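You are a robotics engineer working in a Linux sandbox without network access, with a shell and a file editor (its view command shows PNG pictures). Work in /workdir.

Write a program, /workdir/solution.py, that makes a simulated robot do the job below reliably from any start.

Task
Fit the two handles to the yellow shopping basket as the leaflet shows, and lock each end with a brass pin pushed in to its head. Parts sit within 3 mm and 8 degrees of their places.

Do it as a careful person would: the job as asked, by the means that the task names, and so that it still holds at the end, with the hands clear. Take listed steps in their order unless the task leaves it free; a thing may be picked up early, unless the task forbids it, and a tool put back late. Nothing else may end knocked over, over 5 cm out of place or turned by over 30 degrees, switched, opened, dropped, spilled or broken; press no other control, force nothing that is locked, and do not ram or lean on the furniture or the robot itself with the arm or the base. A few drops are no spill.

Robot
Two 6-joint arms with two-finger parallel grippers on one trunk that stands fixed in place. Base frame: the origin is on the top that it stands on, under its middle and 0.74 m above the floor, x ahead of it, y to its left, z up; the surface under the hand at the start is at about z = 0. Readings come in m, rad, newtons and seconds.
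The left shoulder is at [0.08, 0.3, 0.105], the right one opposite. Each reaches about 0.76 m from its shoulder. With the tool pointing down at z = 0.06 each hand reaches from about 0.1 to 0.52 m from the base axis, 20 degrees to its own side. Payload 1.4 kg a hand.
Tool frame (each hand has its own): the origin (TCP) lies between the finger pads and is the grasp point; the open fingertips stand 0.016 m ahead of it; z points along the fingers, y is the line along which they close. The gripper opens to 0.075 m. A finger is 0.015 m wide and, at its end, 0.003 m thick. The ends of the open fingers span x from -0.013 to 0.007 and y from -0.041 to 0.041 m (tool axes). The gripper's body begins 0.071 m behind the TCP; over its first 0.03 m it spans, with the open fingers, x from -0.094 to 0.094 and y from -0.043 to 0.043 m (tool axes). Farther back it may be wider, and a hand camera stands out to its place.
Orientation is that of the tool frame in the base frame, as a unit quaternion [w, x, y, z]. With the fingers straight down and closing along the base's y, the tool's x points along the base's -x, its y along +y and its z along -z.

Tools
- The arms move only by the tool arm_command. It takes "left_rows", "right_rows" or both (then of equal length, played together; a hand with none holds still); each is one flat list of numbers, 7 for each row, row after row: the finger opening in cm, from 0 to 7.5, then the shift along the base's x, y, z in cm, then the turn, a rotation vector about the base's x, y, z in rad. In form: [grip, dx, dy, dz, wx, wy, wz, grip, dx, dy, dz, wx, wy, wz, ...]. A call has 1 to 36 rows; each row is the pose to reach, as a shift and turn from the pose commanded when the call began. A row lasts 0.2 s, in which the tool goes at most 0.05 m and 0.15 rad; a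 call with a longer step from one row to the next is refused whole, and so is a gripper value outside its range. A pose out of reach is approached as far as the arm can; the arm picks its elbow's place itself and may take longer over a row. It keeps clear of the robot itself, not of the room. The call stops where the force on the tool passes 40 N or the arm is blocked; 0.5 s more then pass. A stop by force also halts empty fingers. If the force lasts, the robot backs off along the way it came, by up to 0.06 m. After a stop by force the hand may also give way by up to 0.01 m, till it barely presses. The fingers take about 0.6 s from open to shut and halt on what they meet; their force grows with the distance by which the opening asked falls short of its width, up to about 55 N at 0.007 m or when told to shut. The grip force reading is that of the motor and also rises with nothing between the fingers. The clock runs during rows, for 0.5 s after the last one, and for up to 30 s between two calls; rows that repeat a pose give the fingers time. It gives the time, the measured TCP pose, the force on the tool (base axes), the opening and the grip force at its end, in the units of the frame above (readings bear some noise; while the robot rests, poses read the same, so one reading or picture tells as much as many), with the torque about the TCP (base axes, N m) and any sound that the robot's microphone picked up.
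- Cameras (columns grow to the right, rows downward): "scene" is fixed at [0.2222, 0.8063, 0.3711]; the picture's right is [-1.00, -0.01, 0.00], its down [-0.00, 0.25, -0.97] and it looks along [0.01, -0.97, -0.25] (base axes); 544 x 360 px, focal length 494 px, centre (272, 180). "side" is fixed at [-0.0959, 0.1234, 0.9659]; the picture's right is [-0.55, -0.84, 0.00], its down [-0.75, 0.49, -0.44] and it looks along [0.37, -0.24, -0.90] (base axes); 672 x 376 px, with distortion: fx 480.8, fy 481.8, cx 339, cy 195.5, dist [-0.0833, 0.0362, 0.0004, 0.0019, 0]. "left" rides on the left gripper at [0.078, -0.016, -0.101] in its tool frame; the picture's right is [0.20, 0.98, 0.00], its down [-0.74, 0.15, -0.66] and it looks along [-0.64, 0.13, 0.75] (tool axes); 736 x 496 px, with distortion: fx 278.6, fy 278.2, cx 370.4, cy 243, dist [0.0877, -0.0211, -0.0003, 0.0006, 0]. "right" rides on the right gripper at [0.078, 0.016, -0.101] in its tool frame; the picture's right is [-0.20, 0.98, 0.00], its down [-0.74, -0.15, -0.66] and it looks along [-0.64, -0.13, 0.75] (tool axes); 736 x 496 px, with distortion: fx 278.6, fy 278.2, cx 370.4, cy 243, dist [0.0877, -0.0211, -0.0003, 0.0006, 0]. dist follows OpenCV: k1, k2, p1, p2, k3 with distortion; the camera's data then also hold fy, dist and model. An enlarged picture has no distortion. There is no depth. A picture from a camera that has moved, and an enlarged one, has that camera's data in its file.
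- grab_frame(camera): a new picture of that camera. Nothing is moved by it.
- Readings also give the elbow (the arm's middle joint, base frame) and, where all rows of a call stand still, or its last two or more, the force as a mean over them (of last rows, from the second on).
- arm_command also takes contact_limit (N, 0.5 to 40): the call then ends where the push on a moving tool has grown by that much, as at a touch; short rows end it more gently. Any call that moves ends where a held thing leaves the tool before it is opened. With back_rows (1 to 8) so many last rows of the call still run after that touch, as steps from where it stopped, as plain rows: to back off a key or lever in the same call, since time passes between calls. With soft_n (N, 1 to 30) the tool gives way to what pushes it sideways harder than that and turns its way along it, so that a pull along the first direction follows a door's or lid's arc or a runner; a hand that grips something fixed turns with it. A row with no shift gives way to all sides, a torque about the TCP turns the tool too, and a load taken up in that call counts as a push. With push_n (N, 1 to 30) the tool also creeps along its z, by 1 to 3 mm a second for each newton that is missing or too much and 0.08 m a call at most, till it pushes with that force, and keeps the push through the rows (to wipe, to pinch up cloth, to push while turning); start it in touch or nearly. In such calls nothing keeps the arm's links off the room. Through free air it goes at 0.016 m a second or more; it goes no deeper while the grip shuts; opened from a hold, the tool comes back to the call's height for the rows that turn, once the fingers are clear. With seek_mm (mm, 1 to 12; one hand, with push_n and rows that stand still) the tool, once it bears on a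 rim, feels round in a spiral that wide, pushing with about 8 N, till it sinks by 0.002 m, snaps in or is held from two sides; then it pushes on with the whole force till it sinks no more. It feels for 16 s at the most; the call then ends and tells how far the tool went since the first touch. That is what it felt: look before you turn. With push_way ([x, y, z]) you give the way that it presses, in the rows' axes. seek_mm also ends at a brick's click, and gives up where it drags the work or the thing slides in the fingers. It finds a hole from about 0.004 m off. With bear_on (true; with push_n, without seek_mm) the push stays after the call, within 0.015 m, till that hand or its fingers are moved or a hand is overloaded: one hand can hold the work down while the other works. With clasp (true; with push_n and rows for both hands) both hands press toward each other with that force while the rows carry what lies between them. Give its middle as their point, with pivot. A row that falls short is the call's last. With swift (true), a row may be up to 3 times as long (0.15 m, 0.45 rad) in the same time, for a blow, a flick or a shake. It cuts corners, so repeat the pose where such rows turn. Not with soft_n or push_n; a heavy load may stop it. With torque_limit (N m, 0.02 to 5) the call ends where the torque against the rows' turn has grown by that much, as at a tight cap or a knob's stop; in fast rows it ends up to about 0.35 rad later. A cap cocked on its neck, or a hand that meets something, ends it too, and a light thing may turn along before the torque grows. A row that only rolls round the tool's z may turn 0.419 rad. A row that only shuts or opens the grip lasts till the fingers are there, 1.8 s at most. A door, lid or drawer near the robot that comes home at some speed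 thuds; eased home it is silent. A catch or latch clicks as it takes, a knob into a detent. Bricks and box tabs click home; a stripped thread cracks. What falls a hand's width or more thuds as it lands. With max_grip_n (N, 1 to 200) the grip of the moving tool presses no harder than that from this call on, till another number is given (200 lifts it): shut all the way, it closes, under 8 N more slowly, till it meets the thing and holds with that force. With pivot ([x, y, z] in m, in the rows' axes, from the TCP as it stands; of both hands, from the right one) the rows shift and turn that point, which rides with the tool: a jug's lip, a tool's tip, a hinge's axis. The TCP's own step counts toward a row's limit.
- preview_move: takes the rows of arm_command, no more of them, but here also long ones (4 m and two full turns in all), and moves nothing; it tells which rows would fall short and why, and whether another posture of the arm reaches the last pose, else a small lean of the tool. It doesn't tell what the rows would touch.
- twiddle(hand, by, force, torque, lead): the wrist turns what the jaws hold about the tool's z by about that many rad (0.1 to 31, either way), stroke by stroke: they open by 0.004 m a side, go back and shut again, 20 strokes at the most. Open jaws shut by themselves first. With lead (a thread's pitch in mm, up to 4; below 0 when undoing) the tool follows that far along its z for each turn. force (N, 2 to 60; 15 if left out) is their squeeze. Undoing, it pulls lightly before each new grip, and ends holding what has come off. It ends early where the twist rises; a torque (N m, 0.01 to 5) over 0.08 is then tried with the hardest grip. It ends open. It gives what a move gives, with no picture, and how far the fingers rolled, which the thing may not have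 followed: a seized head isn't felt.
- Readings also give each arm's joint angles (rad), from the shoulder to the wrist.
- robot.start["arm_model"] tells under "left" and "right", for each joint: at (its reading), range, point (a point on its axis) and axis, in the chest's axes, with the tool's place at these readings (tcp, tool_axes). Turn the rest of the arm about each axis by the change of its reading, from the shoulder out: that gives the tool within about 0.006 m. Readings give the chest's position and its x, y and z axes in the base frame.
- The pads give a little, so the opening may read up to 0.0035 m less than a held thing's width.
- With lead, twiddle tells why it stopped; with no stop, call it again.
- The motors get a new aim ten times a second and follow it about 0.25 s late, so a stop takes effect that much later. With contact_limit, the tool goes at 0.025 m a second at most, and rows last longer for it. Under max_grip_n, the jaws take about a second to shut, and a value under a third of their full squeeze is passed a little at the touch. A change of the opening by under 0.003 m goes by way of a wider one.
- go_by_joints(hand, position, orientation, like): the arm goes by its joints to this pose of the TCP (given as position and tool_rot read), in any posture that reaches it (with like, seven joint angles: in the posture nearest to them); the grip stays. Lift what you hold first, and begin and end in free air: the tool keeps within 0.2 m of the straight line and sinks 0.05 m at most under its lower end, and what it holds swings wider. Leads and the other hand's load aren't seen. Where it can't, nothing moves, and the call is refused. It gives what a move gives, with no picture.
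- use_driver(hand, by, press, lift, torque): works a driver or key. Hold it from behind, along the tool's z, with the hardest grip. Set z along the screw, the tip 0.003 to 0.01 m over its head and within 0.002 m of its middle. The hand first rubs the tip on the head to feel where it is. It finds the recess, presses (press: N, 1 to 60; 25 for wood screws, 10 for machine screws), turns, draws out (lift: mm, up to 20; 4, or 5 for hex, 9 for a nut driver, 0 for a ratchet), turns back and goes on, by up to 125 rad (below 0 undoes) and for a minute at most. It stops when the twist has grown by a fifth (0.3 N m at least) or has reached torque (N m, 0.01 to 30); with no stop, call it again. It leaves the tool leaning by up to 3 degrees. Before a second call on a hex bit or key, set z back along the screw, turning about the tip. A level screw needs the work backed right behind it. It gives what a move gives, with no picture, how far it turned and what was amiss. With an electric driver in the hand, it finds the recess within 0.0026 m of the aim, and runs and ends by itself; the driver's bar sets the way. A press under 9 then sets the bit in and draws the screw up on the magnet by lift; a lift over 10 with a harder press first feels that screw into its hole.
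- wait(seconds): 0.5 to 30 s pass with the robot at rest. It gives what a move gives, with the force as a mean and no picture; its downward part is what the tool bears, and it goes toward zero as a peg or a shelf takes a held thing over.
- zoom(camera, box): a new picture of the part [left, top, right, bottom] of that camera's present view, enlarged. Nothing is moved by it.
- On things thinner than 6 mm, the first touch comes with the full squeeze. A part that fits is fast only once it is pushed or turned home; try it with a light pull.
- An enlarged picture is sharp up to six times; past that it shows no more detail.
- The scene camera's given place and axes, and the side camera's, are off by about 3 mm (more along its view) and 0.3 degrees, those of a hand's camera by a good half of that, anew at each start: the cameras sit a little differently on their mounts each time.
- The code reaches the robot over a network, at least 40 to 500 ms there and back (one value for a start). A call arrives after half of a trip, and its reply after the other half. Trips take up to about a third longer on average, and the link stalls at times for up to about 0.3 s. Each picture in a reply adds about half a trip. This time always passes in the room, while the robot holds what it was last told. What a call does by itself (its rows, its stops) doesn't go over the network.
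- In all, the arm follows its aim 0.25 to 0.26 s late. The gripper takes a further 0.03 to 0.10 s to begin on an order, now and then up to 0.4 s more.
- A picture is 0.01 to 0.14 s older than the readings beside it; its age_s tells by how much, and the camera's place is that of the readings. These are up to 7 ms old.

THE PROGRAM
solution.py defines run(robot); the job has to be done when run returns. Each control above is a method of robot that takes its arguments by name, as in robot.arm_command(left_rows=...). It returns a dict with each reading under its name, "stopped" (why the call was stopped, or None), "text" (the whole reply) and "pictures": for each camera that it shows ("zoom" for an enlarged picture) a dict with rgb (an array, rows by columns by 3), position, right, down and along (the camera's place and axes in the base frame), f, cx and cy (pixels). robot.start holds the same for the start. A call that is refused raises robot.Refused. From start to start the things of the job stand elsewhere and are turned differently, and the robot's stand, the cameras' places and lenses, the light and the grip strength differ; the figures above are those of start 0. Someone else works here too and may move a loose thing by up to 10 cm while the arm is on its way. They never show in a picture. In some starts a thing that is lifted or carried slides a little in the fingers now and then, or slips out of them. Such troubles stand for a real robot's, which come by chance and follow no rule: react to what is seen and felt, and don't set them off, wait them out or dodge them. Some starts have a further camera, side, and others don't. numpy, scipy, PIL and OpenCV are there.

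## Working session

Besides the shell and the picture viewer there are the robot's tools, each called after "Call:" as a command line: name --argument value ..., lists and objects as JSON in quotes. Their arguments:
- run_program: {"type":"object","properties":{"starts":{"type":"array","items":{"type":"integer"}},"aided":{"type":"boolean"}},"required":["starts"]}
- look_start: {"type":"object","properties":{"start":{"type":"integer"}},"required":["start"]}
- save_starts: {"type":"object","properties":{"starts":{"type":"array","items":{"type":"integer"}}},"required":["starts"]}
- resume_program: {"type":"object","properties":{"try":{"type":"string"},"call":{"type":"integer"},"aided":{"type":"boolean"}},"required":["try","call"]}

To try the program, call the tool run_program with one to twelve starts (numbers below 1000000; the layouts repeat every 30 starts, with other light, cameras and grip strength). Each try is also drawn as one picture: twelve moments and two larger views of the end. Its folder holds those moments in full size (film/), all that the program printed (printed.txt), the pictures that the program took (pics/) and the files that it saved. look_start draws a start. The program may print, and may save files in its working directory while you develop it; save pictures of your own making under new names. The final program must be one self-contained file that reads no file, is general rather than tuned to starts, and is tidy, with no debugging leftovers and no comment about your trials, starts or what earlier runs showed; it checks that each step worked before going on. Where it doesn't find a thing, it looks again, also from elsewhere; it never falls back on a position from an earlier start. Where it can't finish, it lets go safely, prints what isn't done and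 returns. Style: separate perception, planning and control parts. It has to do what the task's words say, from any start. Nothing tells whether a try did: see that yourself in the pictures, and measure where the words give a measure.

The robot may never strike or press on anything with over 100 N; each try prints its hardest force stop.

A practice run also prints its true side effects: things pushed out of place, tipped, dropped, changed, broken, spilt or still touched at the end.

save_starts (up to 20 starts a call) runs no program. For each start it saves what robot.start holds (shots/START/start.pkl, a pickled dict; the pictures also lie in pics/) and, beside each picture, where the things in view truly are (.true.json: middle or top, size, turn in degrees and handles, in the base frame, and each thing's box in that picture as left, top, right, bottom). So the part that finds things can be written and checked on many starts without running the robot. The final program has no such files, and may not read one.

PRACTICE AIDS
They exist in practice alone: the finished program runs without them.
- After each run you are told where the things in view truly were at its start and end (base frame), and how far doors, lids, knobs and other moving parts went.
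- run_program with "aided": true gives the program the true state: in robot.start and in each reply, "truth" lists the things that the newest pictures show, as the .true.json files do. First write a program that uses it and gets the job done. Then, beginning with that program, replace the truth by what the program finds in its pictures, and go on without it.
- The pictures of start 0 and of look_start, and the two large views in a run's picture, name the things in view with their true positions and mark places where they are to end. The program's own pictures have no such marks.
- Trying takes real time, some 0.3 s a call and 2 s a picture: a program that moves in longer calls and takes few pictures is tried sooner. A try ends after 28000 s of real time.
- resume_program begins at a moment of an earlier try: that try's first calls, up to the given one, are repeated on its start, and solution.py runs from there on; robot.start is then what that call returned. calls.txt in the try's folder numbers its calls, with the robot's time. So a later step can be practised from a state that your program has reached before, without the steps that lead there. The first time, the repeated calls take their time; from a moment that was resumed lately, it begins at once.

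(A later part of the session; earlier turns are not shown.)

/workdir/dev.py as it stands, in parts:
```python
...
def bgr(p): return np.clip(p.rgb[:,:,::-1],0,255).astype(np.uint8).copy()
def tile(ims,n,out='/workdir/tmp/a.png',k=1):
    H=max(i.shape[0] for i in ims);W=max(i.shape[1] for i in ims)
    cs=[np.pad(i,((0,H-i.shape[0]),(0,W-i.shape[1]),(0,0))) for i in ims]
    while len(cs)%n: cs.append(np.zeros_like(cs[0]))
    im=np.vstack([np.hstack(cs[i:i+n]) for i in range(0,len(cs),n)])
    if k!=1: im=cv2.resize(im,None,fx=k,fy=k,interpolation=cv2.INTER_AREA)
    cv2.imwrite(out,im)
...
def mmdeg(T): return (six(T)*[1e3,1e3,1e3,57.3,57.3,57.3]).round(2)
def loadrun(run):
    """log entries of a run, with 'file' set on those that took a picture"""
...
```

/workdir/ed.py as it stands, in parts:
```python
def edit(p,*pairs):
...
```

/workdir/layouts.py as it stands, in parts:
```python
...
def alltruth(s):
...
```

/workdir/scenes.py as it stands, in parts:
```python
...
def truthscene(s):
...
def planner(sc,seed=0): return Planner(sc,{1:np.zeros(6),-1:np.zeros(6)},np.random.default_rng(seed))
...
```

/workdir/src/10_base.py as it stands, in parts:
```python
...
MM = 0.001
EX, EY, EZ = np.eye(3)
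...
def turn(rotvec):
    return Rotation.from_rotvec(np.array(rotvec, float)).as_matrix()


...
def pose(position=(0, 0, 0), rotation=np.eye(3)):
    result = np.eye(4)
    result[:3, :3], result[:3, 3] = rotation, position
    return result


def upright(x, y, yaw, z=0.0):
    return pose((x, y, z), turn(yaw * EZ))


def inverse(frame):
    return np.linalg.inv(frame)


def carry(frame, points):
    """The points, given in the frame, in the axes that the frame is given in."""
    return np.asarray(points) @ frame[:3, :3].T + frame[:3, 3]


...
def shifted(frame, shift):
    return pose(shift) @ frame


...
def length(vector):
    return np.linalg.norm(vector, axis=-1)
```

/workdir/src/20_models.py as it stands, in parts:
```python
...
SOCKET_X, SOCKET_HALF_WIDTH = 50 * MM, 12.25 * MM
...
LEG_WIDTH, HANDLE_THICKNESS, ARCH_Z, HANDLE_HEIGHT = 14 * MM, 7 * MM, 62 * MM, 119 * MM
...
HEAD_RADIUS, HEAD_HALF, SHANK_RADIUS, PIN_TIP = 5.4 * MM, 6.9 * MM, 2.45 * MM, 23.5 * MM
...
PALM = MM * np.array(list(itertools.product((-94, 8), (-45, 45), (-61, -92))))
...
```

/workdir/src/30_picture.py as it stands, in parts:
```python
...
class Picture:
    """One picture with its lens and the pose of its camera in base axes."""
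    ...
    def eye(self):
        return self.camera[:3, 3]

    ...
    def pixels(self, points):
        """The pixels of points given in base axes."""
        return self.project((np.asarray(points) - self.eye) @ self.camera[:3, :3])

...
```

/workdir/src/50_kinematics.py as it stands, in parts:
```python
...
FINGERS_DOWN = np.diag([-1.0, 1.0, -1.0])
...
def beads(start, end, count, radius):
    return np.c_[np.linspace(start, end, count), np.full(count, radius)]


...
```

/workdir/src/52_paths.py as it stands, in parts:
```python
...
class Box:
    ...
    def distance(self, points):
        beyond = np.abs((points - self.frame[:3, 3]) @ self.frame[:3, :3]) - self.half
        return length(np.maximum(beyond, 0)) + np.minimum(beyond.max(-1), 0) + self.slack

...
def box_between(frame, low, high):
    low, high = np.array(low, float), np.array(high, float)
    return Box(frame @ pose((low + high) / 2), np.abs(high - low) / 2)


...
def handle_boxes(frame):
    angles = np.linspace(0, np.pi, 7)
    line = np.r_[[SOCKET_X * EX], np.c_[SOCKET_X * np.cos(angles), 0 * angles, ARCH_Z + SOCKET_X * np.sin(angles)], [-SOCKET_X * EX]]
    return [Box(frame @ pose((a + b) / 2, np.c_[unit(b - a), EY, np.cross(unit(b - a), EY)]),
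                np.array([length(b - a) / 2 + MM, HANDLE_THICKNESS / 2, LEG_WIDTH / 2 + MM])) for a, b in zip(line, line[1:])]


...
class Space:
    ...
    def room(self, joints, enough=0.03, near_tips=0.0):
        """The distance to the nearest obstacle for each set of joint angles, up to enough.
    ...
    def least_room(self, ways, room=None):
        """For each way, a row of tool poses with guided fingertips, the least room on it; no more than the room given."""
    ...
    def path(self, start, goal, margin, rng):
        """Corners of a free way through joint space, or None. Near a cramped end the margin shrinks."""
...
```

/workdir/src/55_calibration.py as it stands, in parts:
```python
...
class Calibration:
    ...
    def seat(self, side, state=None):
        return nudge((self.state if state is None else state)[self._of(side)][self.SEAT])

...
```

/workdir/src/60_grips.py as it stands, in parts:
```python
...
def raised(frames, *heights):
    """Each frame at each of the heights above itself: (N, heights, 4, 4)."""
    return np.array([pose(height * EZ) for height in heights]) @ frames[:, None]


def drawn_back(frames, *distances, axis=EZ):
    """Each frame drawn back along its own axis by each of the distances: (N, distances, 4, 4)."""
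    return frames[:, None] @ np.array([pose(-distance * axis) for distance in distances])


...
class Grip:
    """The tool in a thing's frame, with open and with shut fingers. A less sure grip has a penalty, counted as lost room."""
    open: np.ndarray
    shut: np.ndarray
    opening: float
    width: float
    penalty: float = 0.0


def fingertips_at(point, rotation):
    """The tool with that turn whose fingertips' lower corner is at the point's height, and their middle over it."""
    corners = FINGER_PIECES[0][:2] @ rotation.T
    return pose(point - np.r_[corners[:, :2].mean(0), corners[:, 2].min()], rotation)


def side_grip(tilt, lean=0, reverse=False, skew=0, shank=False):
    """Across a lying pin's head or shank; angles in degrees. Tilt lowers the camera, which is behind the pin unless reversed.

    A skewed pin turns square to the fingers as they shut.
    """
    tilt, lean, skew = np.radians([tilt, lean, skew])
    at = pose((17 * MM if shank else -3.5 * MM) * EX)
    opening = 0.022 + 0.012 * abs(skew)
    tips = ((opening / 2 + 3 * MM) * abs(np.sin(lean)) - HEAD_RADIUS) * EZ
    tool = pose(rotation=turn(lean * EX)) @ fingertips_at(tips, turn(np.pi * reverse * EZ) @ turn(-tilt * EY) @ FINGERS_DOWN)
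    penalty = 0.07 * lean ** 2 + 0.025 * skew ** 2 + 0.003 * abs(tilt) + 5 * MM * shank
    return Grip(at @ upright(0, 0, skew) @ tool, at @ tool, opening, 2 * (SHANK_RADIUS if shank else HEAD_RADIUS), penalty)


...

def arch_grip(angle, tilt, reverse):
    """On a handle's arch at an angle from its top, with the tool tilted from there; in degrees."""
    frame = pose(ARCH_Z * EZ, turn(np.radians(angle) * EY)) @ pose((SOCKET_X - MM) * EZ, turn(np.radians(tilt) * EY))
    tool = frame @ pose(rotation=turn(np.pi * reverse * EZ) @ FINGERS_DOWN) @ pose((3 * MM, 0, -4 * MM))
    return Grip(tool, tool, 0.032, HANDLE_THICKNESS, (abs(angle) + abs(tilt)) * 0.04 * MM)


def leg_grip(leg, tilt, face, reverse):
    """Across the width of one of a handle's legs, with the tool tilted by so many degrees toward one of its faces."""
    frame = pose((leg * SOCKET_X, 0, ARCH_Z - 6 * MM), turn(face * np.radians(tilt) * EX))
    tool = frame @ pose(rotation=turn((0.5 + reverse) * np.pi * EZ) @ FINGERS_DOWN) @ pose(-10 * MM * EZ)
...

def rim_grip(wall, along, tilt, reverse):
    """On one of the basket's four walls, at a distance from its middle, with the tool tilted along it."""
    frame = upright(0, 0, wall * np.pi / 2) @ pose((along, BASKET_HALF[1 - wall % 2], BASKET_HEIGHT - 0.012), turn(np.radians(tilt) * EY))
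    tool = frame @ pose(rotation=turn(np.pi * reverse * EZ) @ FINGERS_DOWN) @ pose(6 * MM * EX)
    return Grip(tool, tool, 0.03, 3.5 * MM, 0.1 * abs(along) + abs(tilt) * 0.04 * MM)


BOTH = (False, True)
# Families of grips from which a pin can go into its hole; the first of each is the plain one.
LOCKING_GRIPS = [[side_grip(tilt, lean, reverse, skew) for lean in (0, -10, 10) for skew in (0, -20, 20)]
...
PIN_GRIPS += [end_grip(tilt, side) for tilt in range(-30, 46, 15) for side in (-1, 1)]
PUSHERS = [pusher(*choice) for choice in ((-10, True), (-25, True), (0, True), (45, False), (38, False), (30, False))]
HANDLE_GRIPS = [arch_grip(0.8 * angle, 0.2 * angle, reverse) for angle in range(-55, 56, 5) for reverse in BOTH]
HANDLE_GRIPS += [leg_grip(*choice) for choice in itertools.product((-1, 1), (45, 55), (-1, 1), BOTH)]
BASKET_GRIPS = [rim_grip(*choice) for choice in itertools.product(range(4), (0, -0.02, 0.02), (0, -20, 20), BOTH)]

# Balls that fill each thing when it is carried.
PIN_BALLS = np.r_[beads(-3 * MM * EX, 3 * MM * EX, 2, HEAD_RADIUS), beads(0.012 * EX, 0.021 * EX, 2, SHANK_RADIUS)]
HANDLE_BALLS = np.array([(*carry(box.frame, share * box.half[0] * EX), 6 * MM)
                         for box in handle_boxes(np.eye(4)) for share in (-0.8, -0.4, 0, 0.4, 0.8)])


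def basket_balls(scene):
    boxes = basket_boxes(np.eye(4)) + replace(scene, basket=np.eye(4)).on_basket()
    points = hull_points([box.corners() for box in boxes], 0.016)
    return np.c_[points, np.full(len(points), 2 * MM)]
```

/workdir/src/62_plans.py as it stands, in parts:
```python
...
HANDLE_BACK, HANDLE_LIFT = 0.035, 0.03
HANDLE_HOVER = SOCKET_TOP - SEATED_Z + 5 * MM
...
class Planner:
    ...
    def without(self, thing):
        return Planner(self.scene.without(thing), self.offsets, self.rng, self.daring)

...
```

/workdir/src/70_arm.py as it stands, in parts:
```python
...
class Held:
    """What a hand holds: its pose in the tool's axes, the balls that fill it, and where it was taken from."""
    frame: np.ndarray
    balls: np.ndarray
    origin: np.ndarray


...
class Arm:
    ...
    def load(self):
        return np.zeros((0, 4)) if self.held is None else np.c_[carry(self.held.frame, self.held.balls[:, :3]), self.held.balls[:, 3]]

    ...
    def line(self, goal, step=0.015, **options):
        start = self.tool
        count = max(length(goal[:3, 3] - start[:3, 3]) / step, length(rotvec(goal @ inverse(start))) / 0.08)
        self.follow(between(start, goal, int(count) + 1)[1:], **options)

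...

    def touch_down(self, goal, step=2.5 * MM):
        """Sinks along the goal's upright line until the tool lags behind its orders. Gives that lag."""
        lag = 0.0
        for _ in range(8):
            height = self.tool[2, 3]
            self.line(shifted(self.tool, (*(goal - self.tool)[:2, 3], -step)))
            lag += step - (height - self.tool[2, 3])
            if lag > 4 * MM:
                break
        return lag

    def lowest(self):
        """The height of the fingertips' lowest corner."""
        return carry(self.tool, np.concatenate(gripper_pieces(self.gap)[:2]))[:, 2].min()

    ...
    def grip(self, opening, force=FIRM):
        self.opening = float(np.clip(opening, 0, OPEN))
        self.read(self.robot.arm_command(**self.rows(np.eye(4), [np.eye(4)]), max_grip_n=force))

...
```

View /workdir/tmp/a.png

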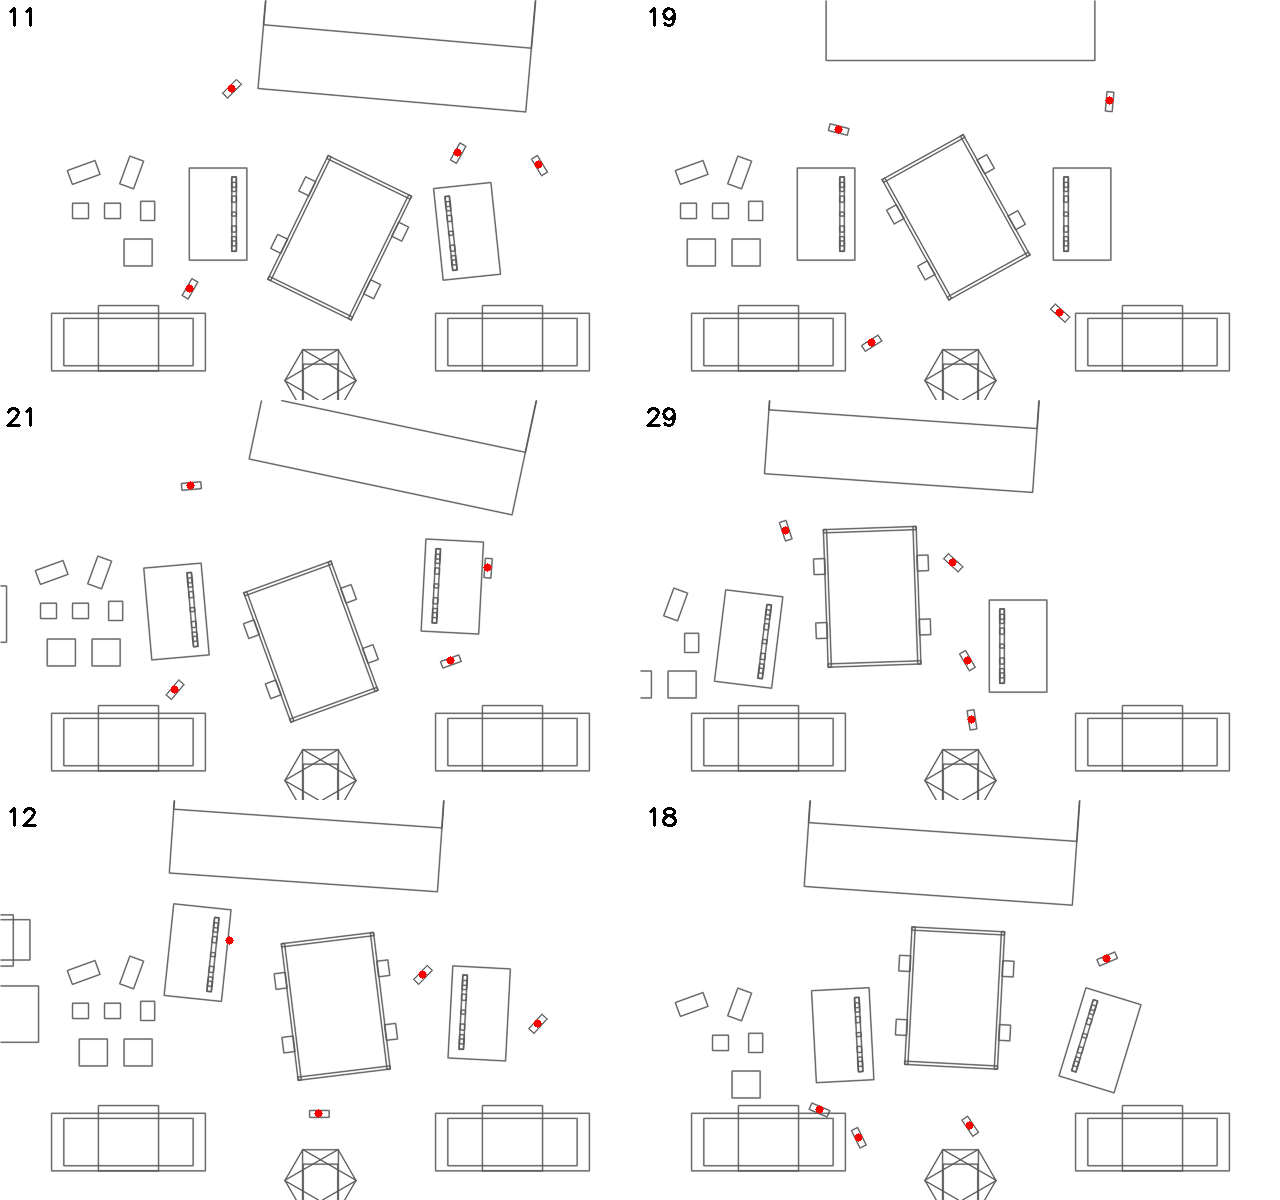

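```bash
cd /workdir && cat > tmp/hg2.py <<'EOF'
from scenes import *
def face_grip(angle,tilt,reverse):
    point=carry(pose(ARCH_Z*EZ,turn(np.radians(angle)*EY)),(SOCKET_X-MM)*EZ)
    tool=pose(point,turn(np.radians(tilt)*EY)@turn(np.pi*reverse*EZ)@FINGERS_DOWN)@pose((3*MM,0,-4*MM))
    return tool
A=range(-90,91,15); T=range(-70,71,10)
tools=np.array([face_grip(a,t,r) for r in BOTH for a in A for t in T])
palm=box_between(np.eye(4),PALM.min(0),PALM.max(0))
clear=np.array([(palm.distance(carry(inverse(t),HANDLE_BALLS[:,:3]))-6*MM).min() for t in tools])
def show(*rs):
    rs=[r.reshape(2,len(A),len(T)) for r in rs]
    for i,a in enumerate(A):
        print('%4d'%a,' || '.join(' | '.join(''.join('.' if v<.007 else '#' if v>.015 else '+' for v in r[k,i]) for k in(0,1)) for r in rs))
show(clear)
for s in (11,19,21,29):
    sc=truthscene(s); P=planner(sc)
    for h in sc.handles:
        for side in(1,-1):
            space=P.without(h).space(side,.032)
            picks=np.minimum(clear,space.least_room(np.concatenate([drawn_back(h@tools,0,HANDLE_BACK),raised(h@tools,HANDLE_LIFT)],1)))
            rs=[]
            for face in(-1,1):
                r=-np.ones(len(tools))
                for yaw in(0,np.pi):
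                    goal=seat(sc.basket,face)@upright(0,0,yaw)
                    r=np.maximum(r,space.least_room(np.concatenate([raised(goal@tools,HANDLE_HOVER+.008,0),drawn_back(goal@tools,HANDLE_BACK)],1),picks.copy()))
                rs.append(r)
            print(s,mmdeg(h)[[0,1,5]],side,[round(r.max()*1e3) for r in rs])
            if side*h[1,3]>0 and (s,side) in((11,-1),(19,1),(29,1),(21,1)): show(*rs)
EOF
python tmp/hg2.py; python - <<'EOF'
import os; os.chdir('/workdir')
from layouts import *
for s in (12,18,21):
    for x in alltruth(s):
        if x['name'] in('brass pin','handle holder'): print(s,x['name'],x['centre'],x.get('tilt'),x['yaw'])
EOF
```

```text
 -90 #######+....... | ########+......
 -75 ########+...... | ##########+....
 -60 ##########+.... | ###########+...
 -45 ###########+... | #############+.
 -30 #############+. | ##############+
 -15 ##############+ | ###############
   0 ############### | ###############
  15 ############### | +##############
  30 +############## | .+#############
  45 .+############# | ...+###########
  60 ...+########### | ....+##########
  75 ....+########## | ......+########
  90 ......+######## | .......+#######
11 [260. 135.   0.] 1 [22, 22]
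11 [260. 135.   0.] -1 [1, -10]
11 [ 230. -204.    6.] 1 [-138, -138]
11 [ 230. -204.    6.] -1 [5, -10]
 -90 ............... | ............... || ............... | ...............
 -75 ............... | ............... || ............... | ...............
 -60 ............... | ............... || ............... | ...............
 -45 ............... | ............... || ............... | ...............
 -30 ............... | ............... || ............... | ...............
 -15 ............... | ............... || ............... | ...............
   0 ............... | ............... || ............... | ...............
  15 ............... | ............... || ............... | ...............
  30 ............... | ............... || ............... | ...............
  45 ............... | ............... || ............... | ...............
  60 ............... | ............... || ............... | ...............
  75 ............... | ............... || ............... | ...............
  90 ............... | ............... || ............... | ...............
19 [260. 185.   0.] 1 [-21, 5]
 -90 ............... | ............... || ............... | ...............
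 -75 ............... | ............... || ............... | ...............
 -60 ............... | ............... || ............... | ...............
 -45 ............... | ............... || ............... | ...............
 -30 ............... | ............... || ............... | ...............
 -15 ............... | ............... || ............... | ...............
   0 ............... | ............... || ............... | ...............
  15 ............... | ............... || ............... | ...............
  30 ............... | ............... || ............... | ...............
  45 ............... | ............... || ............... | ...............
  60 ............... | ............... || ............... | ...............
  75 ............... | ............... || ............... | ...............
  90 ............... | ............... || ............... | ...............
19 [260. 185.   0.] -1 [12, 13]
19 [ 260. -165.    0.] 1 [-21, -2]
19 [ 260. -165.    0.] -1 [22, 22]
21 [267. 200.   5.] 1 [-10, 8]
 -90 ............... | ............... || ............... | ...............
 -75 ............... | ............... || ............... | ...............
 -60 ............... | ............... || ............... | ...............
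 -45 ............... | ............... || ............... | ...............
 -30 ............... | ............... || ............... | ...............
 -15 ............... | ............... || ............... | ...............
   0 ............... | ............... || ............... | ...............
  15 ............... | ............... || ............... | ...............
  30 ............... | ............... || ............... | ...............
  45 ............... | ............... || ............... | ...............
  60 ............... | ............... || ............... | ...............
  75 ............... | ............... || ....+.......... | ...............
  90 ............... | ............... || ............... | ...............
21 [267. 200.   5.] -1 [10, 12]
21 [ 304. -181.   -3.] 1 [-11, 0]
21 [ 304. -181.   -3.] -1 [22, 22]
29 [217. 306.  -7.] 1 [14, 19]
 -90 ............... | ............... || ............... | ...............
 -75 ............... | ............... || ............... | ...............
 -60 ............... | ............... || ............... | ...............
 -45 ............... | ............... || ............... | ...............
 -30 ............... | ............... || ............... | ...............
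 -15 ............... | ............... || ............... | ...............
   0 ............... | ............... || .....+......... | ...............
  15 ............... | ............... || .....+......... | ...............
  30 ............... | ............... || .....#......... | ...............
  45 ............... | ............... || .....#......... | ...............
  60 .....+......... | ............... || .....+......... | ...............
  75 .....+......... | ............... || .....++........ | ...............
  90 ........+...... | ............... || ......+........ | ...............
29 [217. 306.  -7.] -1 [-138, -138]
29 [210. -65.   0.] 1 [22, 22]
29 [210. -65.   0.] -1 [22, -11]
12 brass pin [0.104, 0.002, 0.006] 90 -180.0
12 brass pin [0.374, 0.142, 0.022] 4 174.0
12 brass pin [0.321, -0.16, 0.006] 90 -134.0
12 brass pin [0.245, -0.34, 0.006] 90 48.0
12 handle holder [0.356, 0.192, 0.012] 0 -96.0
12 handle holder [0.261, -0.248, 0.012] 0 -93.0
18 brass pin [0.067, 0.159, 0.006] 90 116.0
18 brass pin [0.11, 0.22, 0.006] 90 -23.0
18 brass pin [0.085, -0.015, 0.006] 90 124.0
18 brass pin [0.346, -0.229, 0.006] 90 -157.0
18 handle holder [0.219, -0.218, 0.012] 0 -107.0
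18 handle holder [0.227, 0.184, 0.012] 0 -87.0
21 brass pin [0.142, 0.227, 0.006] 90 50.0
21 brass pin [0.46, 0.202, 0.006] 90 -175.0
21 brass pin [0.186, -0.204, 0.006] 90 20.0
21 brass pin [0.332, -0.262, 0.005] 90 86.0
21 handle holder [0.303, -0.206, 0.012] 0 -93.0
21 handle holder [0.264, 0.225, 0.012] 0 -85.0
```

```bash
cd /workdir && ls runs | tr '\n' ' ' | cut -c1-1500; cat > tmp/p12.py <<'EOF'
from layouts import *
ims=[]
for s,p in((12,(0.374,0.142,0.022)),(18,(0.11,0.22,0.006)),(21,(0.332,-0.262,0.005))):
    fs=sorted(glob.glob(f'shots/{s}/pics/*.png'))+sorted(glob.glob(f'runs/019_start{s}/pics/*.png'))
    c=[]
    for f in fs:
        if not os.path.exists(f[:-4]+'.json') or 'zoom' in f: continue
        P=json.load(open(f[:-4]+'.json')); P['rgb']=cv2.imread(f)[:,:,::-1].copy(); P=Picture(P)
        u=P.pixels(np.array(p))
        if 30<u[0]<P.width-30 and 30<u[1]<P.height-30: c.append((length(P.eye-p)/P.focal[0],f,P,u))
    c.sort(key=lambda x:x[0])
    for d,f,P,u in c[:4]:
        r=int(.06/d); M=np.array([[150/r,0,160-u[0]*150/r],[0,150/r,160-u[1]*150/r]])
        im=cv2.warpAffine(bgr(P),M,(320,320),flags=cv2.INTER_CUBIC); cv2.putText(im,f'{s} '+f[-14:-4],(3,15),0,.5,(0,0,255),1); ims.append(im)
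    while len(ims)%4: ims.append(np.zeros((320,320,3),np.uint8))
tile(ims,4)
EOF
python tmp/p12.py
```

```text
003_start0 004_start4 005_start0 006_start4 007_start4 008_start4 009_start4 010_start4 011_start4 012_start4 013_start4 014_start4 014_start5 014_start6 015_start4 016_start4 017_start4 018_start4 019_start0 019_start1 019_start10 019_start12 019_start15 019_start21 019_start22 019_start23 019_start3 019_start7 019_start8 019_start9 020_start4 021_start2 022_start0 022_start1 022_start2 022_start3 022_start4 022_start5 022_start6 022_start7 023_start0 023_start1 023_start2 023_start3 023_start4 023_start5 023_start6 023_start7 024_start13 024_start15 024_start16 024_start20 024_start8 024_start9 025_start10 025_start11 025_start13 025_start14 025_start15 025_start16 025_start17 025_start19 025_start8 025_start9 
```

View /workdir/tmp/a.png

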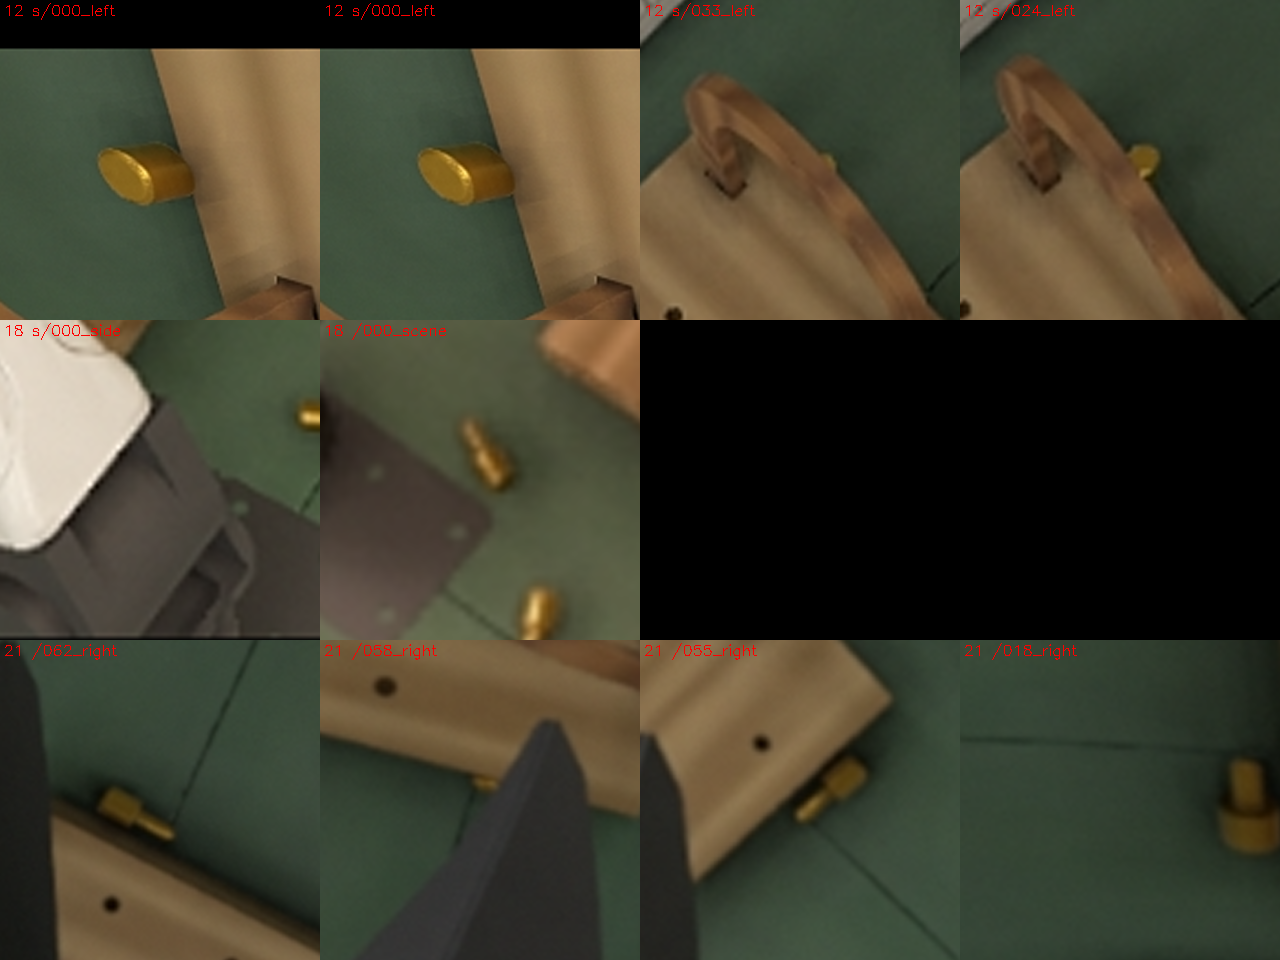

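```bash
cd /workdir && grep -h " down " runs/02[345]_start*/trace.txt | sed 's/\[ */[/g; s/  */ /g' | awk '{n=NF; f=$n; gsub(/\]/,"",f); if(f=="") f=$(n-1); print $5, $7, f}' | sort -n | awk '{printf "%s/%s/%s  ", $1,$2,$3} END{print ""}' | fold -w 200; cat > tmp/td.py <<'EOF'
from dev import *
for run,a,b,h in (('025_start9',400,414,'left'),('025_start16',329,337,'left'),('025_start17',441,462,'left'),('025_start13',338,345,'right'),('025_start15',171,178,'right')):
    L=loadrun('runs/'+run); print(run)
    for i in range(a,b):
        e=L[i]
        if e['name']!='arm_command': continue
        r=np.array(e['kw'][h+'_rows']).reshape(-1,7)[-1]
        d=(np.array(e['read'][h+'_position'])-L[i-1]['read'][h+'_position'])*1e3
        print('  ',e['n'],'cmd',(r[1:4]*10).round(1),'did',d.round(1),'z %.1f'%(e['read'][h+'_position'][2]*1e3),'F',e['read'][h+'_contact_force'],'T',e['read'][h+'_ft_torque'])
EOF
python tmp/td.py
```

```text
-3.2/4.6/4.  -1.9/4.3/4.6  -1.8/5.6/3.9  -1.7/4.1/4.1  -1.6/4.1/8.9  -1.6/4.7/6.3  -1.5/4.2/4.7  -1.5/4.6/5.4  -1.3/4.3/2.4  -1.3/4.5/4.4  -1.3/4.8/7.6  -1.3/4.9/5.2  -1.2/6.2/5.6  -1.1/4.8/3.2  -1.1/
5.1/4.5  -1.1/6.2/6.2  -1.0/4.1/5.2  -1.0/4.2/2.4  -1.0/5.4/3.9  -0.9/4.9/5.1  -0.8/4.6/3.9  -0.8/5.1/9.2  -0.8/5.3/4.4  -0.7/5.4/4.2  -0.6/4.3/5.3  -0.6/4.8/7.7  -0.6/4.9/6.6  -0.6/5.0/2.7  -0.4/5.5/
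2.9  -0.4/5.5/5.6  -0.4/5.9/6.8  -0.3/4.7/6.8  -0.3/5.2/7.9  -0.3/5.5/4.6  -0.3/6.1/2.9  -0.2/6.2/4.9  -0.1/6.0/5.5  -0.0/5.3/3.3  0.0/5.5/4.  0.0/6.2/4.7  0.1/6.0/6.7  0.2/4.2/2.7  0.4/4.8/1.9  0.5/4
.3/1.1  0.6/4.4/0.2  0.6/4.4/3.6  0.6/5.7/7.2  0.6/6.2/12.1  0.7/6.3/6.  0.8/4.4/2.7  0.9/4.5/2.9  0.9/4.6/4.7  1.1/4.3/6.4  1.1/4.8/3.1  1.1/5.4/7.  1.3/4.2/2.7  1.3/5.3/0.8  1.5/4.7/0.7  1.7/4.9/4.1
  1.7/5.9/0.5  1.8/4.7/-0.7  1.9/6.1/2.9  2.0/5.3/3.4  2.0/5.4/0.3  2.2/4.9/0.3  2.6/5.7/6.4  2.6/5.9/5.5  2.6/6.8/3.5  2.7/4.8/5.8  2.7/5.5/3.7  4.0/4.0/0.6  4.0/4.4/0.1  4.0/5.2/-0.5  
025_start9
   401 cmd [  0.3  -0.5 -19.8] did [  0.4  -1.4 -18.6] z 30.7 F [-0.7, -2.3, 0.9] T [0.02, -0.01, -0.01]
   402 cmd [-0.1  0.9 -1.2] did [-0.7  1.4 -1.6] z 29.1 F [0.4, -0.7, -0.4] T [-0.03, 0.04, 0.0]
   403 cmd [ 0.6 -0.6 -2.5] did [ 0.2 -0.4 -1.5] z 27.6 F [0.2, 0.1, 0.5] T [0.04, -0.04, 0.0]
   404 cmd [ 0.4 -0.2 -2.5] did [ 1.5  0.  -3.1] z 24.5 F [0.0, -0.3, 0.9] T [0.03, 0.03, -0.02]
   405 cmd [-1.1 -0.2 -2.5] did [-0.1 -0.2  0. ] z 24.5 F [0.3, 0.9, 0.5] T [0.0, 0.0, -0.02]
   406 cmd [-1.   0.  -2.5] did [0. 0. 0.] z 24.5 F [0.1, 0.1, 0.3] T [0.0, -0.01, 0.04]
   407 cmd [0.1 0.1 9.4] did [-0.9  1.5  6.5] z 31.0 F [1.0, -1.3, 0.2] T [-0.04, -0.01, -0.03]
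   408 cmd [-1.8  1.1 -2.5] did [-0.9 -0.6 -0.5] z 30.5 F [-0.8, -0.6, 1.0] T [0.0, 0.0, 0.0]
   409 cmd [-0.9  1.7 -2. ] did [-1.6  1.9 -2.2] z 28.3 F [0.5, -0.8, -0.8] T [0.04, -0.01, -0.03]
   410 cmd [ 0.6 -0.2 -2.5] did [ 0.5 -0.7 -2.2] z 26.1 F [-0.4, 0.3, 0.3] T [0.02, 0.01, -0.03]
   411 cmd [ 0.1  0.4 -2.5] did [-0.2  1.5 -1.9] z 24.2 F [0.0, -0.9, 0.0] T [0.02, -0.01, 0.0]
   412 cmd [ 0.3 -1.1 -2.5] did [ 0.   0.  -0.1] z 24.1 F [0.1, -0.8, -0.2] T [0.03, 0.0, 0.04]
   413 cmd [ 0.3 -1.1 -2.5] did [ 0.2 -0.3  0.1] z 24.2 F [-0.5, 0.1, 0.5] T [0.01, 0.0, 0.06]
   414 cmd [0. 0. 0.] did [-1.1 -0.9  1.6] z 25.8 F [-0.1, 0.0, 0.2] T [0.0, 0.0, -0.01]
025_start16
   330 cmd [ -0.5  -0.6 -20.4] did [  0.9  -1.4 -22.8] z 23.3 F [0.0, 0.8, 0.3] T [-0.02, 0.02, -0.05]
   331 cmd [-1.4  0.8  2.4] did [-1.8  1.6  1.6] z 24.9 F [1.0, -0.1, 0.4] T [-0.04, -0.02, 0.01]
   332 cmd [ 0.4 -0.8  0.8] did [-1.3  0.5  0. ] z 24.9 F [0.2, -0.5, -0.8] T [-0.03, -0.03, 0.01]
   333 cmd [ 1.7 -1.4 -2.5] did [ 1.4 -1.3 -1. ] z 23.9 F [-0.3, 1.3, 0.2] T [-0.02, 0.02, -0.01]
   334 cmd [ 0.3 -0.1 -2.5] did [ 2.1 -1.  -1.5] z 22.4 F [0.0, 0.7, 0.3] T [-0.03, 0.02, 0.02]
   335 cmd [-1.8  0.9 -2.5] did [-1.3  0.7 -2.2] z 20.2 F [0.9, 0.0, 0.3] T [-0.01, 0.03, 0.01]
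   336 cmd [-0.5  0.2 -2.5] did [-0.4 -0.5 -1. ] z 19.2 F [1.0, 0.0, 1.1] T [-0.03, 0.02, 0.01]
   337 cmd [0. 0. 0.] did [ 2.5 -1.9  3.8] z 23.0 F [0.3, 0.7, 1.8] T [0.0, 0.03, 0.01]
025_start17
   442 cmd [  1.6  -2.  -21.2] did [  0.   -0.5 -17.2] z 28.0 F [1.3, -1.0, 0.8] T [0.02, 0.03, -0.02]
   443 cmd [ 1.6 -1.5 -3.9] did [ 0.3 -1.  -7. ] z 21.0 F [-0.9, 1.6, 1.3] T [0.02, 0.02, 0.0]
   444 cmd [ 1.2 -0.5  3.1] did [ 1.9 -0.8  2.5] z 23.5 F [-0.5, 0.3, 0.1] T [0.01, 0.02, 0.01]
   445 cmd [-0.7  0.3 -2.5] did [ 0.9  0.4 -0.1] z 23.4 F [-3.0, 2.4, -0.4] T [-0.01, 0.03, 0.05]
   446 cmd [-1.6 -0.1 -2.5] did [-2.  -2.  -0.9] z 22.5 F [0.1, -0.1, 0.6] T [-0.01, 0.02, -0.03]
   447 cmd [0.1 0.  8. ] did [-1.6  0.7  0.8] z 23.3 F [-1.8, 2.2, -1.0] T [-0.01, -0.02, -0.02]
   448 cmd [-2.3  8.5  1.9] did [-2.4  6.5  4.2] z 27.5 F [2.4, -1.8, 0.3] T [0.04, 0.01, 0.01]
   449 cmd [ 0.2  2.  -2.4] did [ 1.   2.2 -1.2] z 26.3 F [1.1, -0.6, 0.5] T [-0.01, -0.01, -0.05]
   450 cmd [-0.8 -0.2 -2.5] did [-1.2  0.6 -2.3] z 24.0 F [0.0, -0.6, 1.1] T [0.04, 0.01, 0.01]
   451 cmd [ 0.3 -0.8 -2.5] did [ 0.8 -1.2  0.3] z 24.3 F [-0.6, 0.9, 1.0] T [0.05, 0.0, -0.01]
   452 cmd [-0.4  0.3 -2.5] did [ 0.8  0.5 -2.6] z 21.7 F [3.2, -1.9, -0.2] T [0.08, 0.05, 0.03]
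   453 cmd [-1.3 -0.2 -2.5] did [-1.2 -0.1 -2.2] z 19.5 F [-0.3, -0.4, 0.9] T [0.06, 0.02, 0.0]
   454 cmd [-0.1 -0.1 -2.5] did [ 0.3  0.3 -1. ] z 18.5 F [0.1, -0.6, 0.7] T [0.04, 0.04, 0.02]
   455 cmd [0.1 0.  8.7] did [-2.   2.   0.8] z 19.3 F [-0.2, 0.4, -0.7] T [0.0, -0.02, 0.0]
   456 cmd [ 4.4 -6.9  3.2] did [ 6.  -6.9  8.3] z 27.6 F [-2.0, 1.5, -0.1] T [-0.02, 0.0, 0.0]
   457 cmd [-1.6 -0.  -5.1] did [-1.6 -0.6 -4. ] z 23.6 F [1.1, -0.2, 1.7] T [0.0, 0.03, 0.01]
   458 cmd [-0.   0.6 -2.5] did [ 1.3  1.1 -1.5] z 22.1 F [-0.2, 0.4, 1.4] T [0.06, 0.07, 0.07]
   459 cmd [-1.4 -0.5 -2.5] did [-2.  -1.2 -3.2] z 18.9 F [0.3, 0.7, 0.2] T [-0.01, 0.01, 0.01]
   460 cmd [ 0.6  0.6 -2.5] did [ 0.5  0.  -0.5] z 18.4 F [0.2, -0.2, 0.9] T [0.0, 0.02, 0.0]
   461 cmd [ 0.1  0.6 -2.5] did [ 0.  -1.   0.1] z 18.5 F [1.9, 1.2, 4.1] T [0.13, -0.05, 0.01]
   462 cmd [0. 0. 0.] did [-0.5 -0.1 -3.2] z 15.3 F [0.1, 0.8, 0.7] T [-0.06, 0.01, 0.0]
025_start13
   339 cmd [-2.5  1.2 -0.4] did [-2.   1.1  0.1] z 29.0 F [0.0, -0.2, -0.4] T [0.0, 0.02, 0.02]
   340 cmd [-0.6  0.2 -2.5] did [ 0.   1.7 -0.4] z 28.6 F [1.0, 0.0, 0.7] T [-0.01, 0.0, -0.01]
   341 cmd [-0.6 -1.5 -2.5] did [-0.1 -1.1 -3.1] z 25.5 F [1.0, 1.6, 0.8] T [-0.01, -0.03, 0.0]
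   342 cmd [-0.5 -0.4 -2.5] did [-1.5 -1.5 -3. ] z 22.5 F [0.4, 2.2, -0.2] T [0.01, 0.04, 0.03]
   343 cmd [ 1.   1.2 -2.5] did [ 1.1  1.1 -0.5] z 22.0 F [-0.5, 0.5, 0.6] T [-0.03, -0.04, -0.03]
   344 cmd [-0.1  0.1 -2.5] did [-0.2  0.2 -0.1] z 21.9 F [0.1, -2.0, 0.8] T [0.04, -0.02, -0.06]
   345 cmd [0. 0. 0.] did [0.2 2.  0. ] z 21.9 F [0.5, -0.1, 1.9] T [0.02, 0.02, 0.01]
025_start15
   172 cmd [-1.3  0.3 -2.4] did [-0.7 -0.2 -2.9] z 26.1 F [0.8, -0.2, -0.1] T [-0.02, 0.02, -0.04]
   173 cmd [-0.6  0.5 -2.5] did [-0.3  0.5 -1.6] z 24.5 F [0.2, -0.7, 0.8] T [0.0, 0.02, -0.02]
   174 cmd [-0.3  0.  -2.5] did [-1.1  0.6 -3.4] z 21.1 F [-0.8, 0.9, 0.1] T [0.01, 0.01, -0.01]
   175 cmd [ 0.8 -0.5 -2.5] did [ 0.7 -0.6 -1.9] z 19.2 F [-1.7, 1.1, 2.6] T [-0.05, -0.03, 0.0]
   176 cmd [ 0.1  0.1 -2.5] did [ 0.   0.  -0.1] z 19.1 F [-0.3, -0.3, 2.5] T [-0.05, -0.04, 0.01]
   177 cmd [ 0.1  0.1 -2.5] did [ 0.1  0.1 -0.1] z 19.0 F [1.1, -2.0, 4.2] T [-0.06, 0.11, 0.02]
   178 cmd [0. 0. 0.] did [-0.3  0.3  0.1] z 19.1 F [-0.5, 0.1, 4.0] T [-0.04, 0.07, 0.05]
```

```bash
cd /workdir && cat ed.py | head -30 && python - <<'EOF'
from ed import edit
edit('70_arm.py',
(('    def touch_down(self','    def lowest(self)'),'''    def touch_down(self, goal, step=2.5 * MM):
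        """Sinks along the goal's upright line until the tool lags behind its orders and bears on something. Gives that lag."""
        lag = 0.0
        for _ in range(12):
            height = self.tool[2, 3]
            self.line(shifted(self.tool, (*(goal - self.tool)[:2, 3], -step)))
            lag += step - (height - self.tool[2, 3])
            if lag > (3 * MM if self.force[2] > 2.5 else 11 * MM):
                break
        return lag

'''),
('''    """What a hand holds: its pose in the tool's axes, the balls that fill it, and where it was taken from."""''',
 '''    """What a hand holds: its pose in the tool's axes, the balls that fill it, and the tool's pose when it was taken."""'''))
edit('60_grips.py',
('''    """The tool in a thing's frame, with open and with shut fingers. A less sure grip has a penalty, counted as lost room."""
    open: np.ndarray
    shut: np.ndarray
    opening: float
    width: float
    penalty: float = 0.0
''','''    """The tool in a thing's frame, with open and with shut fingers.

    A less sure grip has a penalty, counted as lost room. Drawn back by the stroke, the fingers are clear of the thing.
    """
    open: np.ndarray
    shut: np.ndarray
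    opening: float
    width: float
    penalty: float = 0.0
    stroke: float = 0.04

    @property
    def clear(self):
        return self.open @ pose(-self.stroke * EZ)
'''),
('''    at = pose((17 * MM if shank else -3.5 * MM) * EX)
''','''    ahead = 6 * MM * max(0, np.sin(tilt))
    at = pose((17 * MM - ahead * reverse if shank else -3.5 * MM + ahead * (not reverse)) * EX)
'''),
(('def arch_grip(','def rim_grip('),'''def arch_grip(angle, tilt, reverse):
    """On the faces of a handle's arch at an angle from its top, with the tool tilted in the handle's plane; in degrees."""
    point = ARCH_Z * EZ + turn(np.radians(angle) * EY) @ EZ * (SOCKET_X - MM)
    tool = pose(point, turn(np.radians(tilt) * EY) @ turn(np.pi * reverse * EZ) @ FINGERS_DOWN) @ pose((3 * MM, 0, -4 * MM))
    x, _, z = carry(inverse(tool), HANDLE_BALLS[:, :3]).T
    stroke = 0.038 - z[(x < 0.012) & (x > np.minimum(z - 0.027, -0.012))].min()
    return Grip(tool, tool, 0.032, HANDLE_THICKNESS, (0.04 * abs(angle) + 0.08 * abs(tilt - angle)) * MM, stroke)


'''),
('''BOTH = (False, True)
''','''# Balls that fill each thing when it is carried.
PIN_BALLS = np.r_[beads(-3 * MM * EX, 3 * MM * EX, 2, HEAD_RADIUS), beads(0.012 * EX, 0.021 * EX, 2, SHANK_RADIUS)]
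HANDLE_BALLS = np.array([(*carry(box.frame, share * box.half[0] * EX), 6 * MM)
                         for box in handle_boxes(np.eye(4)) for share in (-0.8, -0.4, 0, 0.4, 0.8)])

BOTH = (False, True)
'''),
('((-10, True), (-25, True), (0, True), (45','((-10, True), (-25, True), (0, True), (13, True), (45'),
(('HANDLE_GRIPS = [arch','BASKET_GRIPS ='),'''HANDLE_GRIPS = [arch_grip(*choice) for choice in itertools.product(range(-80, 81, 20), range(-55, 56, 5), BOTH)]
HANDLE_GRIPS = [grip for grip in HANDLE_GRIPS if grip.stroke < 0.06]
'''),
(('''
# Balls that fill each thing when it is carried.
PIN_BALLS = np.r_[beads(-3 * MM * EX, 3 * MM * EX, 2, HEAD_RADIUS), beads(0.012 * EX, 0.021 * EX, 2, SHANK_RADIUS)]
HANDLE_BALLS = np.array([(*carry(box.frame, share * box.half[0] * EX), 6 * MM)
                         for box in handle_boxes(np.eye(4)) for share in (-0.8, -0.4, 0, 0.4, 0.8)])


def basket_balls''','(scene)'),'\n\ndef basket_balls'))
EOF
tail -45 src/60_grips.py; python - <<'EOF'
import os; os.chdir('/workdir')
from dev import *
print(len(HANDLE_GRIPS))
for r in BOTH:
  for a in range(-80,81,20): print(a,[int(arch_grip(a,t,r).stroke*1e3) for t in range(-55,56,10)])
EOF
```

```text
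def edit(p,*pairs):
    p='/workdir/src/'+p; s=open(p).read()
    for a,b in pairs:
        if isinstance(a,tuple):
            i=s.index(a[0]); j=s.index(a[1],i+1) if a[1] else len(s); s=s[:i]+b+s[j:]
        else:
            assert s.count(a)==1,(p,a,s.count(a)); s=s.replace(a,b)
    open(p,'w').write(s)
    tool = pose((-HEAD_HALF, 0, -2.5 * MM), turn(np.pi * reverse * EZ) @ turn(-np.radians(tilt) * EY) @ FINGERS_DOWN)
    tool = tool @ pose(-FINGER_PIECES[0][0 if reverse else 1])
    return Grip(tool, tool, 0, 0)


def arch_grip(angle, tilt, reverse):
    """On the faces of a handle's arch at an angle from its top, with the tool tilted in the handle's plane; in degrees."""
    point = ARCH_Z * EZ + turn(np.radians(angle) * EY) @ EZ * (SOCKET_X - MM)
    tool = pose(point, turn(np.radians(tilt) * EY) @ turn(np.pi * reverse * EZ) @ FINGERS_DOWN) @ pose((3 * MM, 0, -4 * MM))
    x, _, z = carry(inverse(tool), HANDLE_BALLS[:, :3]).T
    stroke = 0.038 - z[(x < 0.012) & (x > np.minimum(z - 0.027, -0.012))].min()
    return Grip(tool, tool, 0.032, HANDLE_THICKNESS, (0.04 * abs(angle) + 0.08 * abs(tilt - angle)) * MM, stroke)


def rim_grip(wall, along, tilt, reverse):
    """On one of the basket's four walls, at a distance from its middle, with the tool tilted along it."""
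    frame = upright(0, 0, wall * np.pi / 2) @ pose((along, BASKET_HALF[1 - wall % 2], BASKET_HEIGHT - 0.012), turn(np.radians(tilt) * EY))
    tool = frame @ pose(rotation=turn(np.pi * reverse * EZ) @ FINGERS_DOWN) @ pose(6 * MM * EX)
    return Grip(tool, tool, 0.03, 3.5 * MM, 0.1 * abs(along) + abs(tilt) * 0.04 * MM)


# Balls that fill each thing when it is carried.
PIN_BALLS = np.r_[beads(-3 * MM * EX, 3 * MM * EX, 2, HEAD_RADIUS), beads(0.012 * EX, 0.021 * EX, 2, SHANK_RADIUS)]
HANDLE_BALLS = np.array([(*carry(box.frame, share * box.half[0] * EX), 6 * MM)
                         for box in handle_boxes(np.eye(4)) for share in (-0.8, -0.4, 0, 0.4, 0.8)])

BOTH = (False, True)
# Families of grips from which a pin can go into its hole; the first of each is the plain one.
LOCKING_GRIPS = [[side_grip(tilt, lean, reverse, skew) for lean in (0, -10, 10) for skew in (0, -20, 20)]
                 for tilt, reverse in ((0, True), (-12, True), (13, True), (33, False), (28, False))]
PLAIN_GRIPS = [side_grip(tilt, 0, reverse) for tilt in (0, -20, 20, 40) for reverse in BOTH]
PIN_GRIPS = [side_grip(tilt, lean, reverse, skew, shank) for tilt, lean, reverse, skew, shank
             in itertools.product(range(-30, 46, 15), range(-20, 21, 10), BOTH, range(-30, 31, 15), BOTH)
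             if not shank or (tilt >= 30 if reverse else tilt <= 0)]
PIN_GRIPS += [end_grip(tilt, side) for tilt in range(-30, 46, 15) for side in (-1, 1)]
PUSHERS = [pusher(*choice) for choice in ((-10, True), (-25, True), (0, True), (13, True), (45, False), (38, False), (30, False))]
HANDLE_GRIPS = [arch_grip(*choice) for choice in itertools.product(range(-80, 81, 20), range(-55, 56, 5), BOTH)]
HANDLE_GRIPS = [grip for grip in HANDLE_GRIPS if grip.stroke < 0.06]
BASKET_GRIPS = [rim_grip(*choice) for choice in itertools.product(range(4), (0, -0.02, 0.02), (0, -20, 20), BOTH)]


def basket_balls(scene):
    boxes = basket_boxes(np.eye(4)) + replace(scene, basket=np.eye(4)).on_basket()
    points = hull_points([box.corners() for box in boxes], 0.016)
    return np.c_[points, np.full(len(points), 2 * MM)]
300
-80 [39, 42, 47, 55, 61, 70, 79, 86, 96, 104, 110, 118]
-60 [34, 34, 39, 43, 47, 54, 62, 69, 79, 87, 94, 104]
-40 [35, 33, 34, 36, 37, 42, 48, 54, 62, 70, 78, 87]
-20 [40, 37, 36, 34, 33, 36, 39, 42, 47, 55, 61, 70]
0 [46, 41, 39, 37, 34, 34, 34, 34, 39, 43, 47, 54]
20 [54, 49, 47, 43, 41, 38, 35, 33, 34, 36, 37, 42]
40 [71, 63, 56, 50, 44, 42, 40, 37, 36, 34, 33, 36]
60 [91, 82, 69, 63, 57, 52, 46, 41, 39, 37, 34, 34]
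80 [112, 101, 94, 80, 72, 60, 54, 49, 47, 43, 41, 38]
-80 [38, 41, 43, 47, 49, 54, 60, 72, 80, 94, 101, 112]
-60 [34, 34, 37, 39, 41, 46, 52, 57, 63, 69, 82, 91]
-40 [36, 33, 34, 36, 37, 40, 42, 44, 50, 56, 63, 71]
-20 [42, 37, 36, 34, 33, 35, 38, 41, 43, 47, 49, 54]
0 [54, 47, 43, 39, 34, 34, 34, 34, 37, 39, 41, 46]
20 [70, 61, 55, 47, 42, 39, 36, 33, 34, 36, 37, 40]
40 [87, 78, 70, 62, 54, 48, 42, 37, 36, 34, 33, 35]
60 [104, 94, 87, 79, 69, 62, 54, 47, 43, 39, 34, 34]
80 [118, 110, 104, 96, 86, 79, 70, 61, 55, 47, 42, 39]
```

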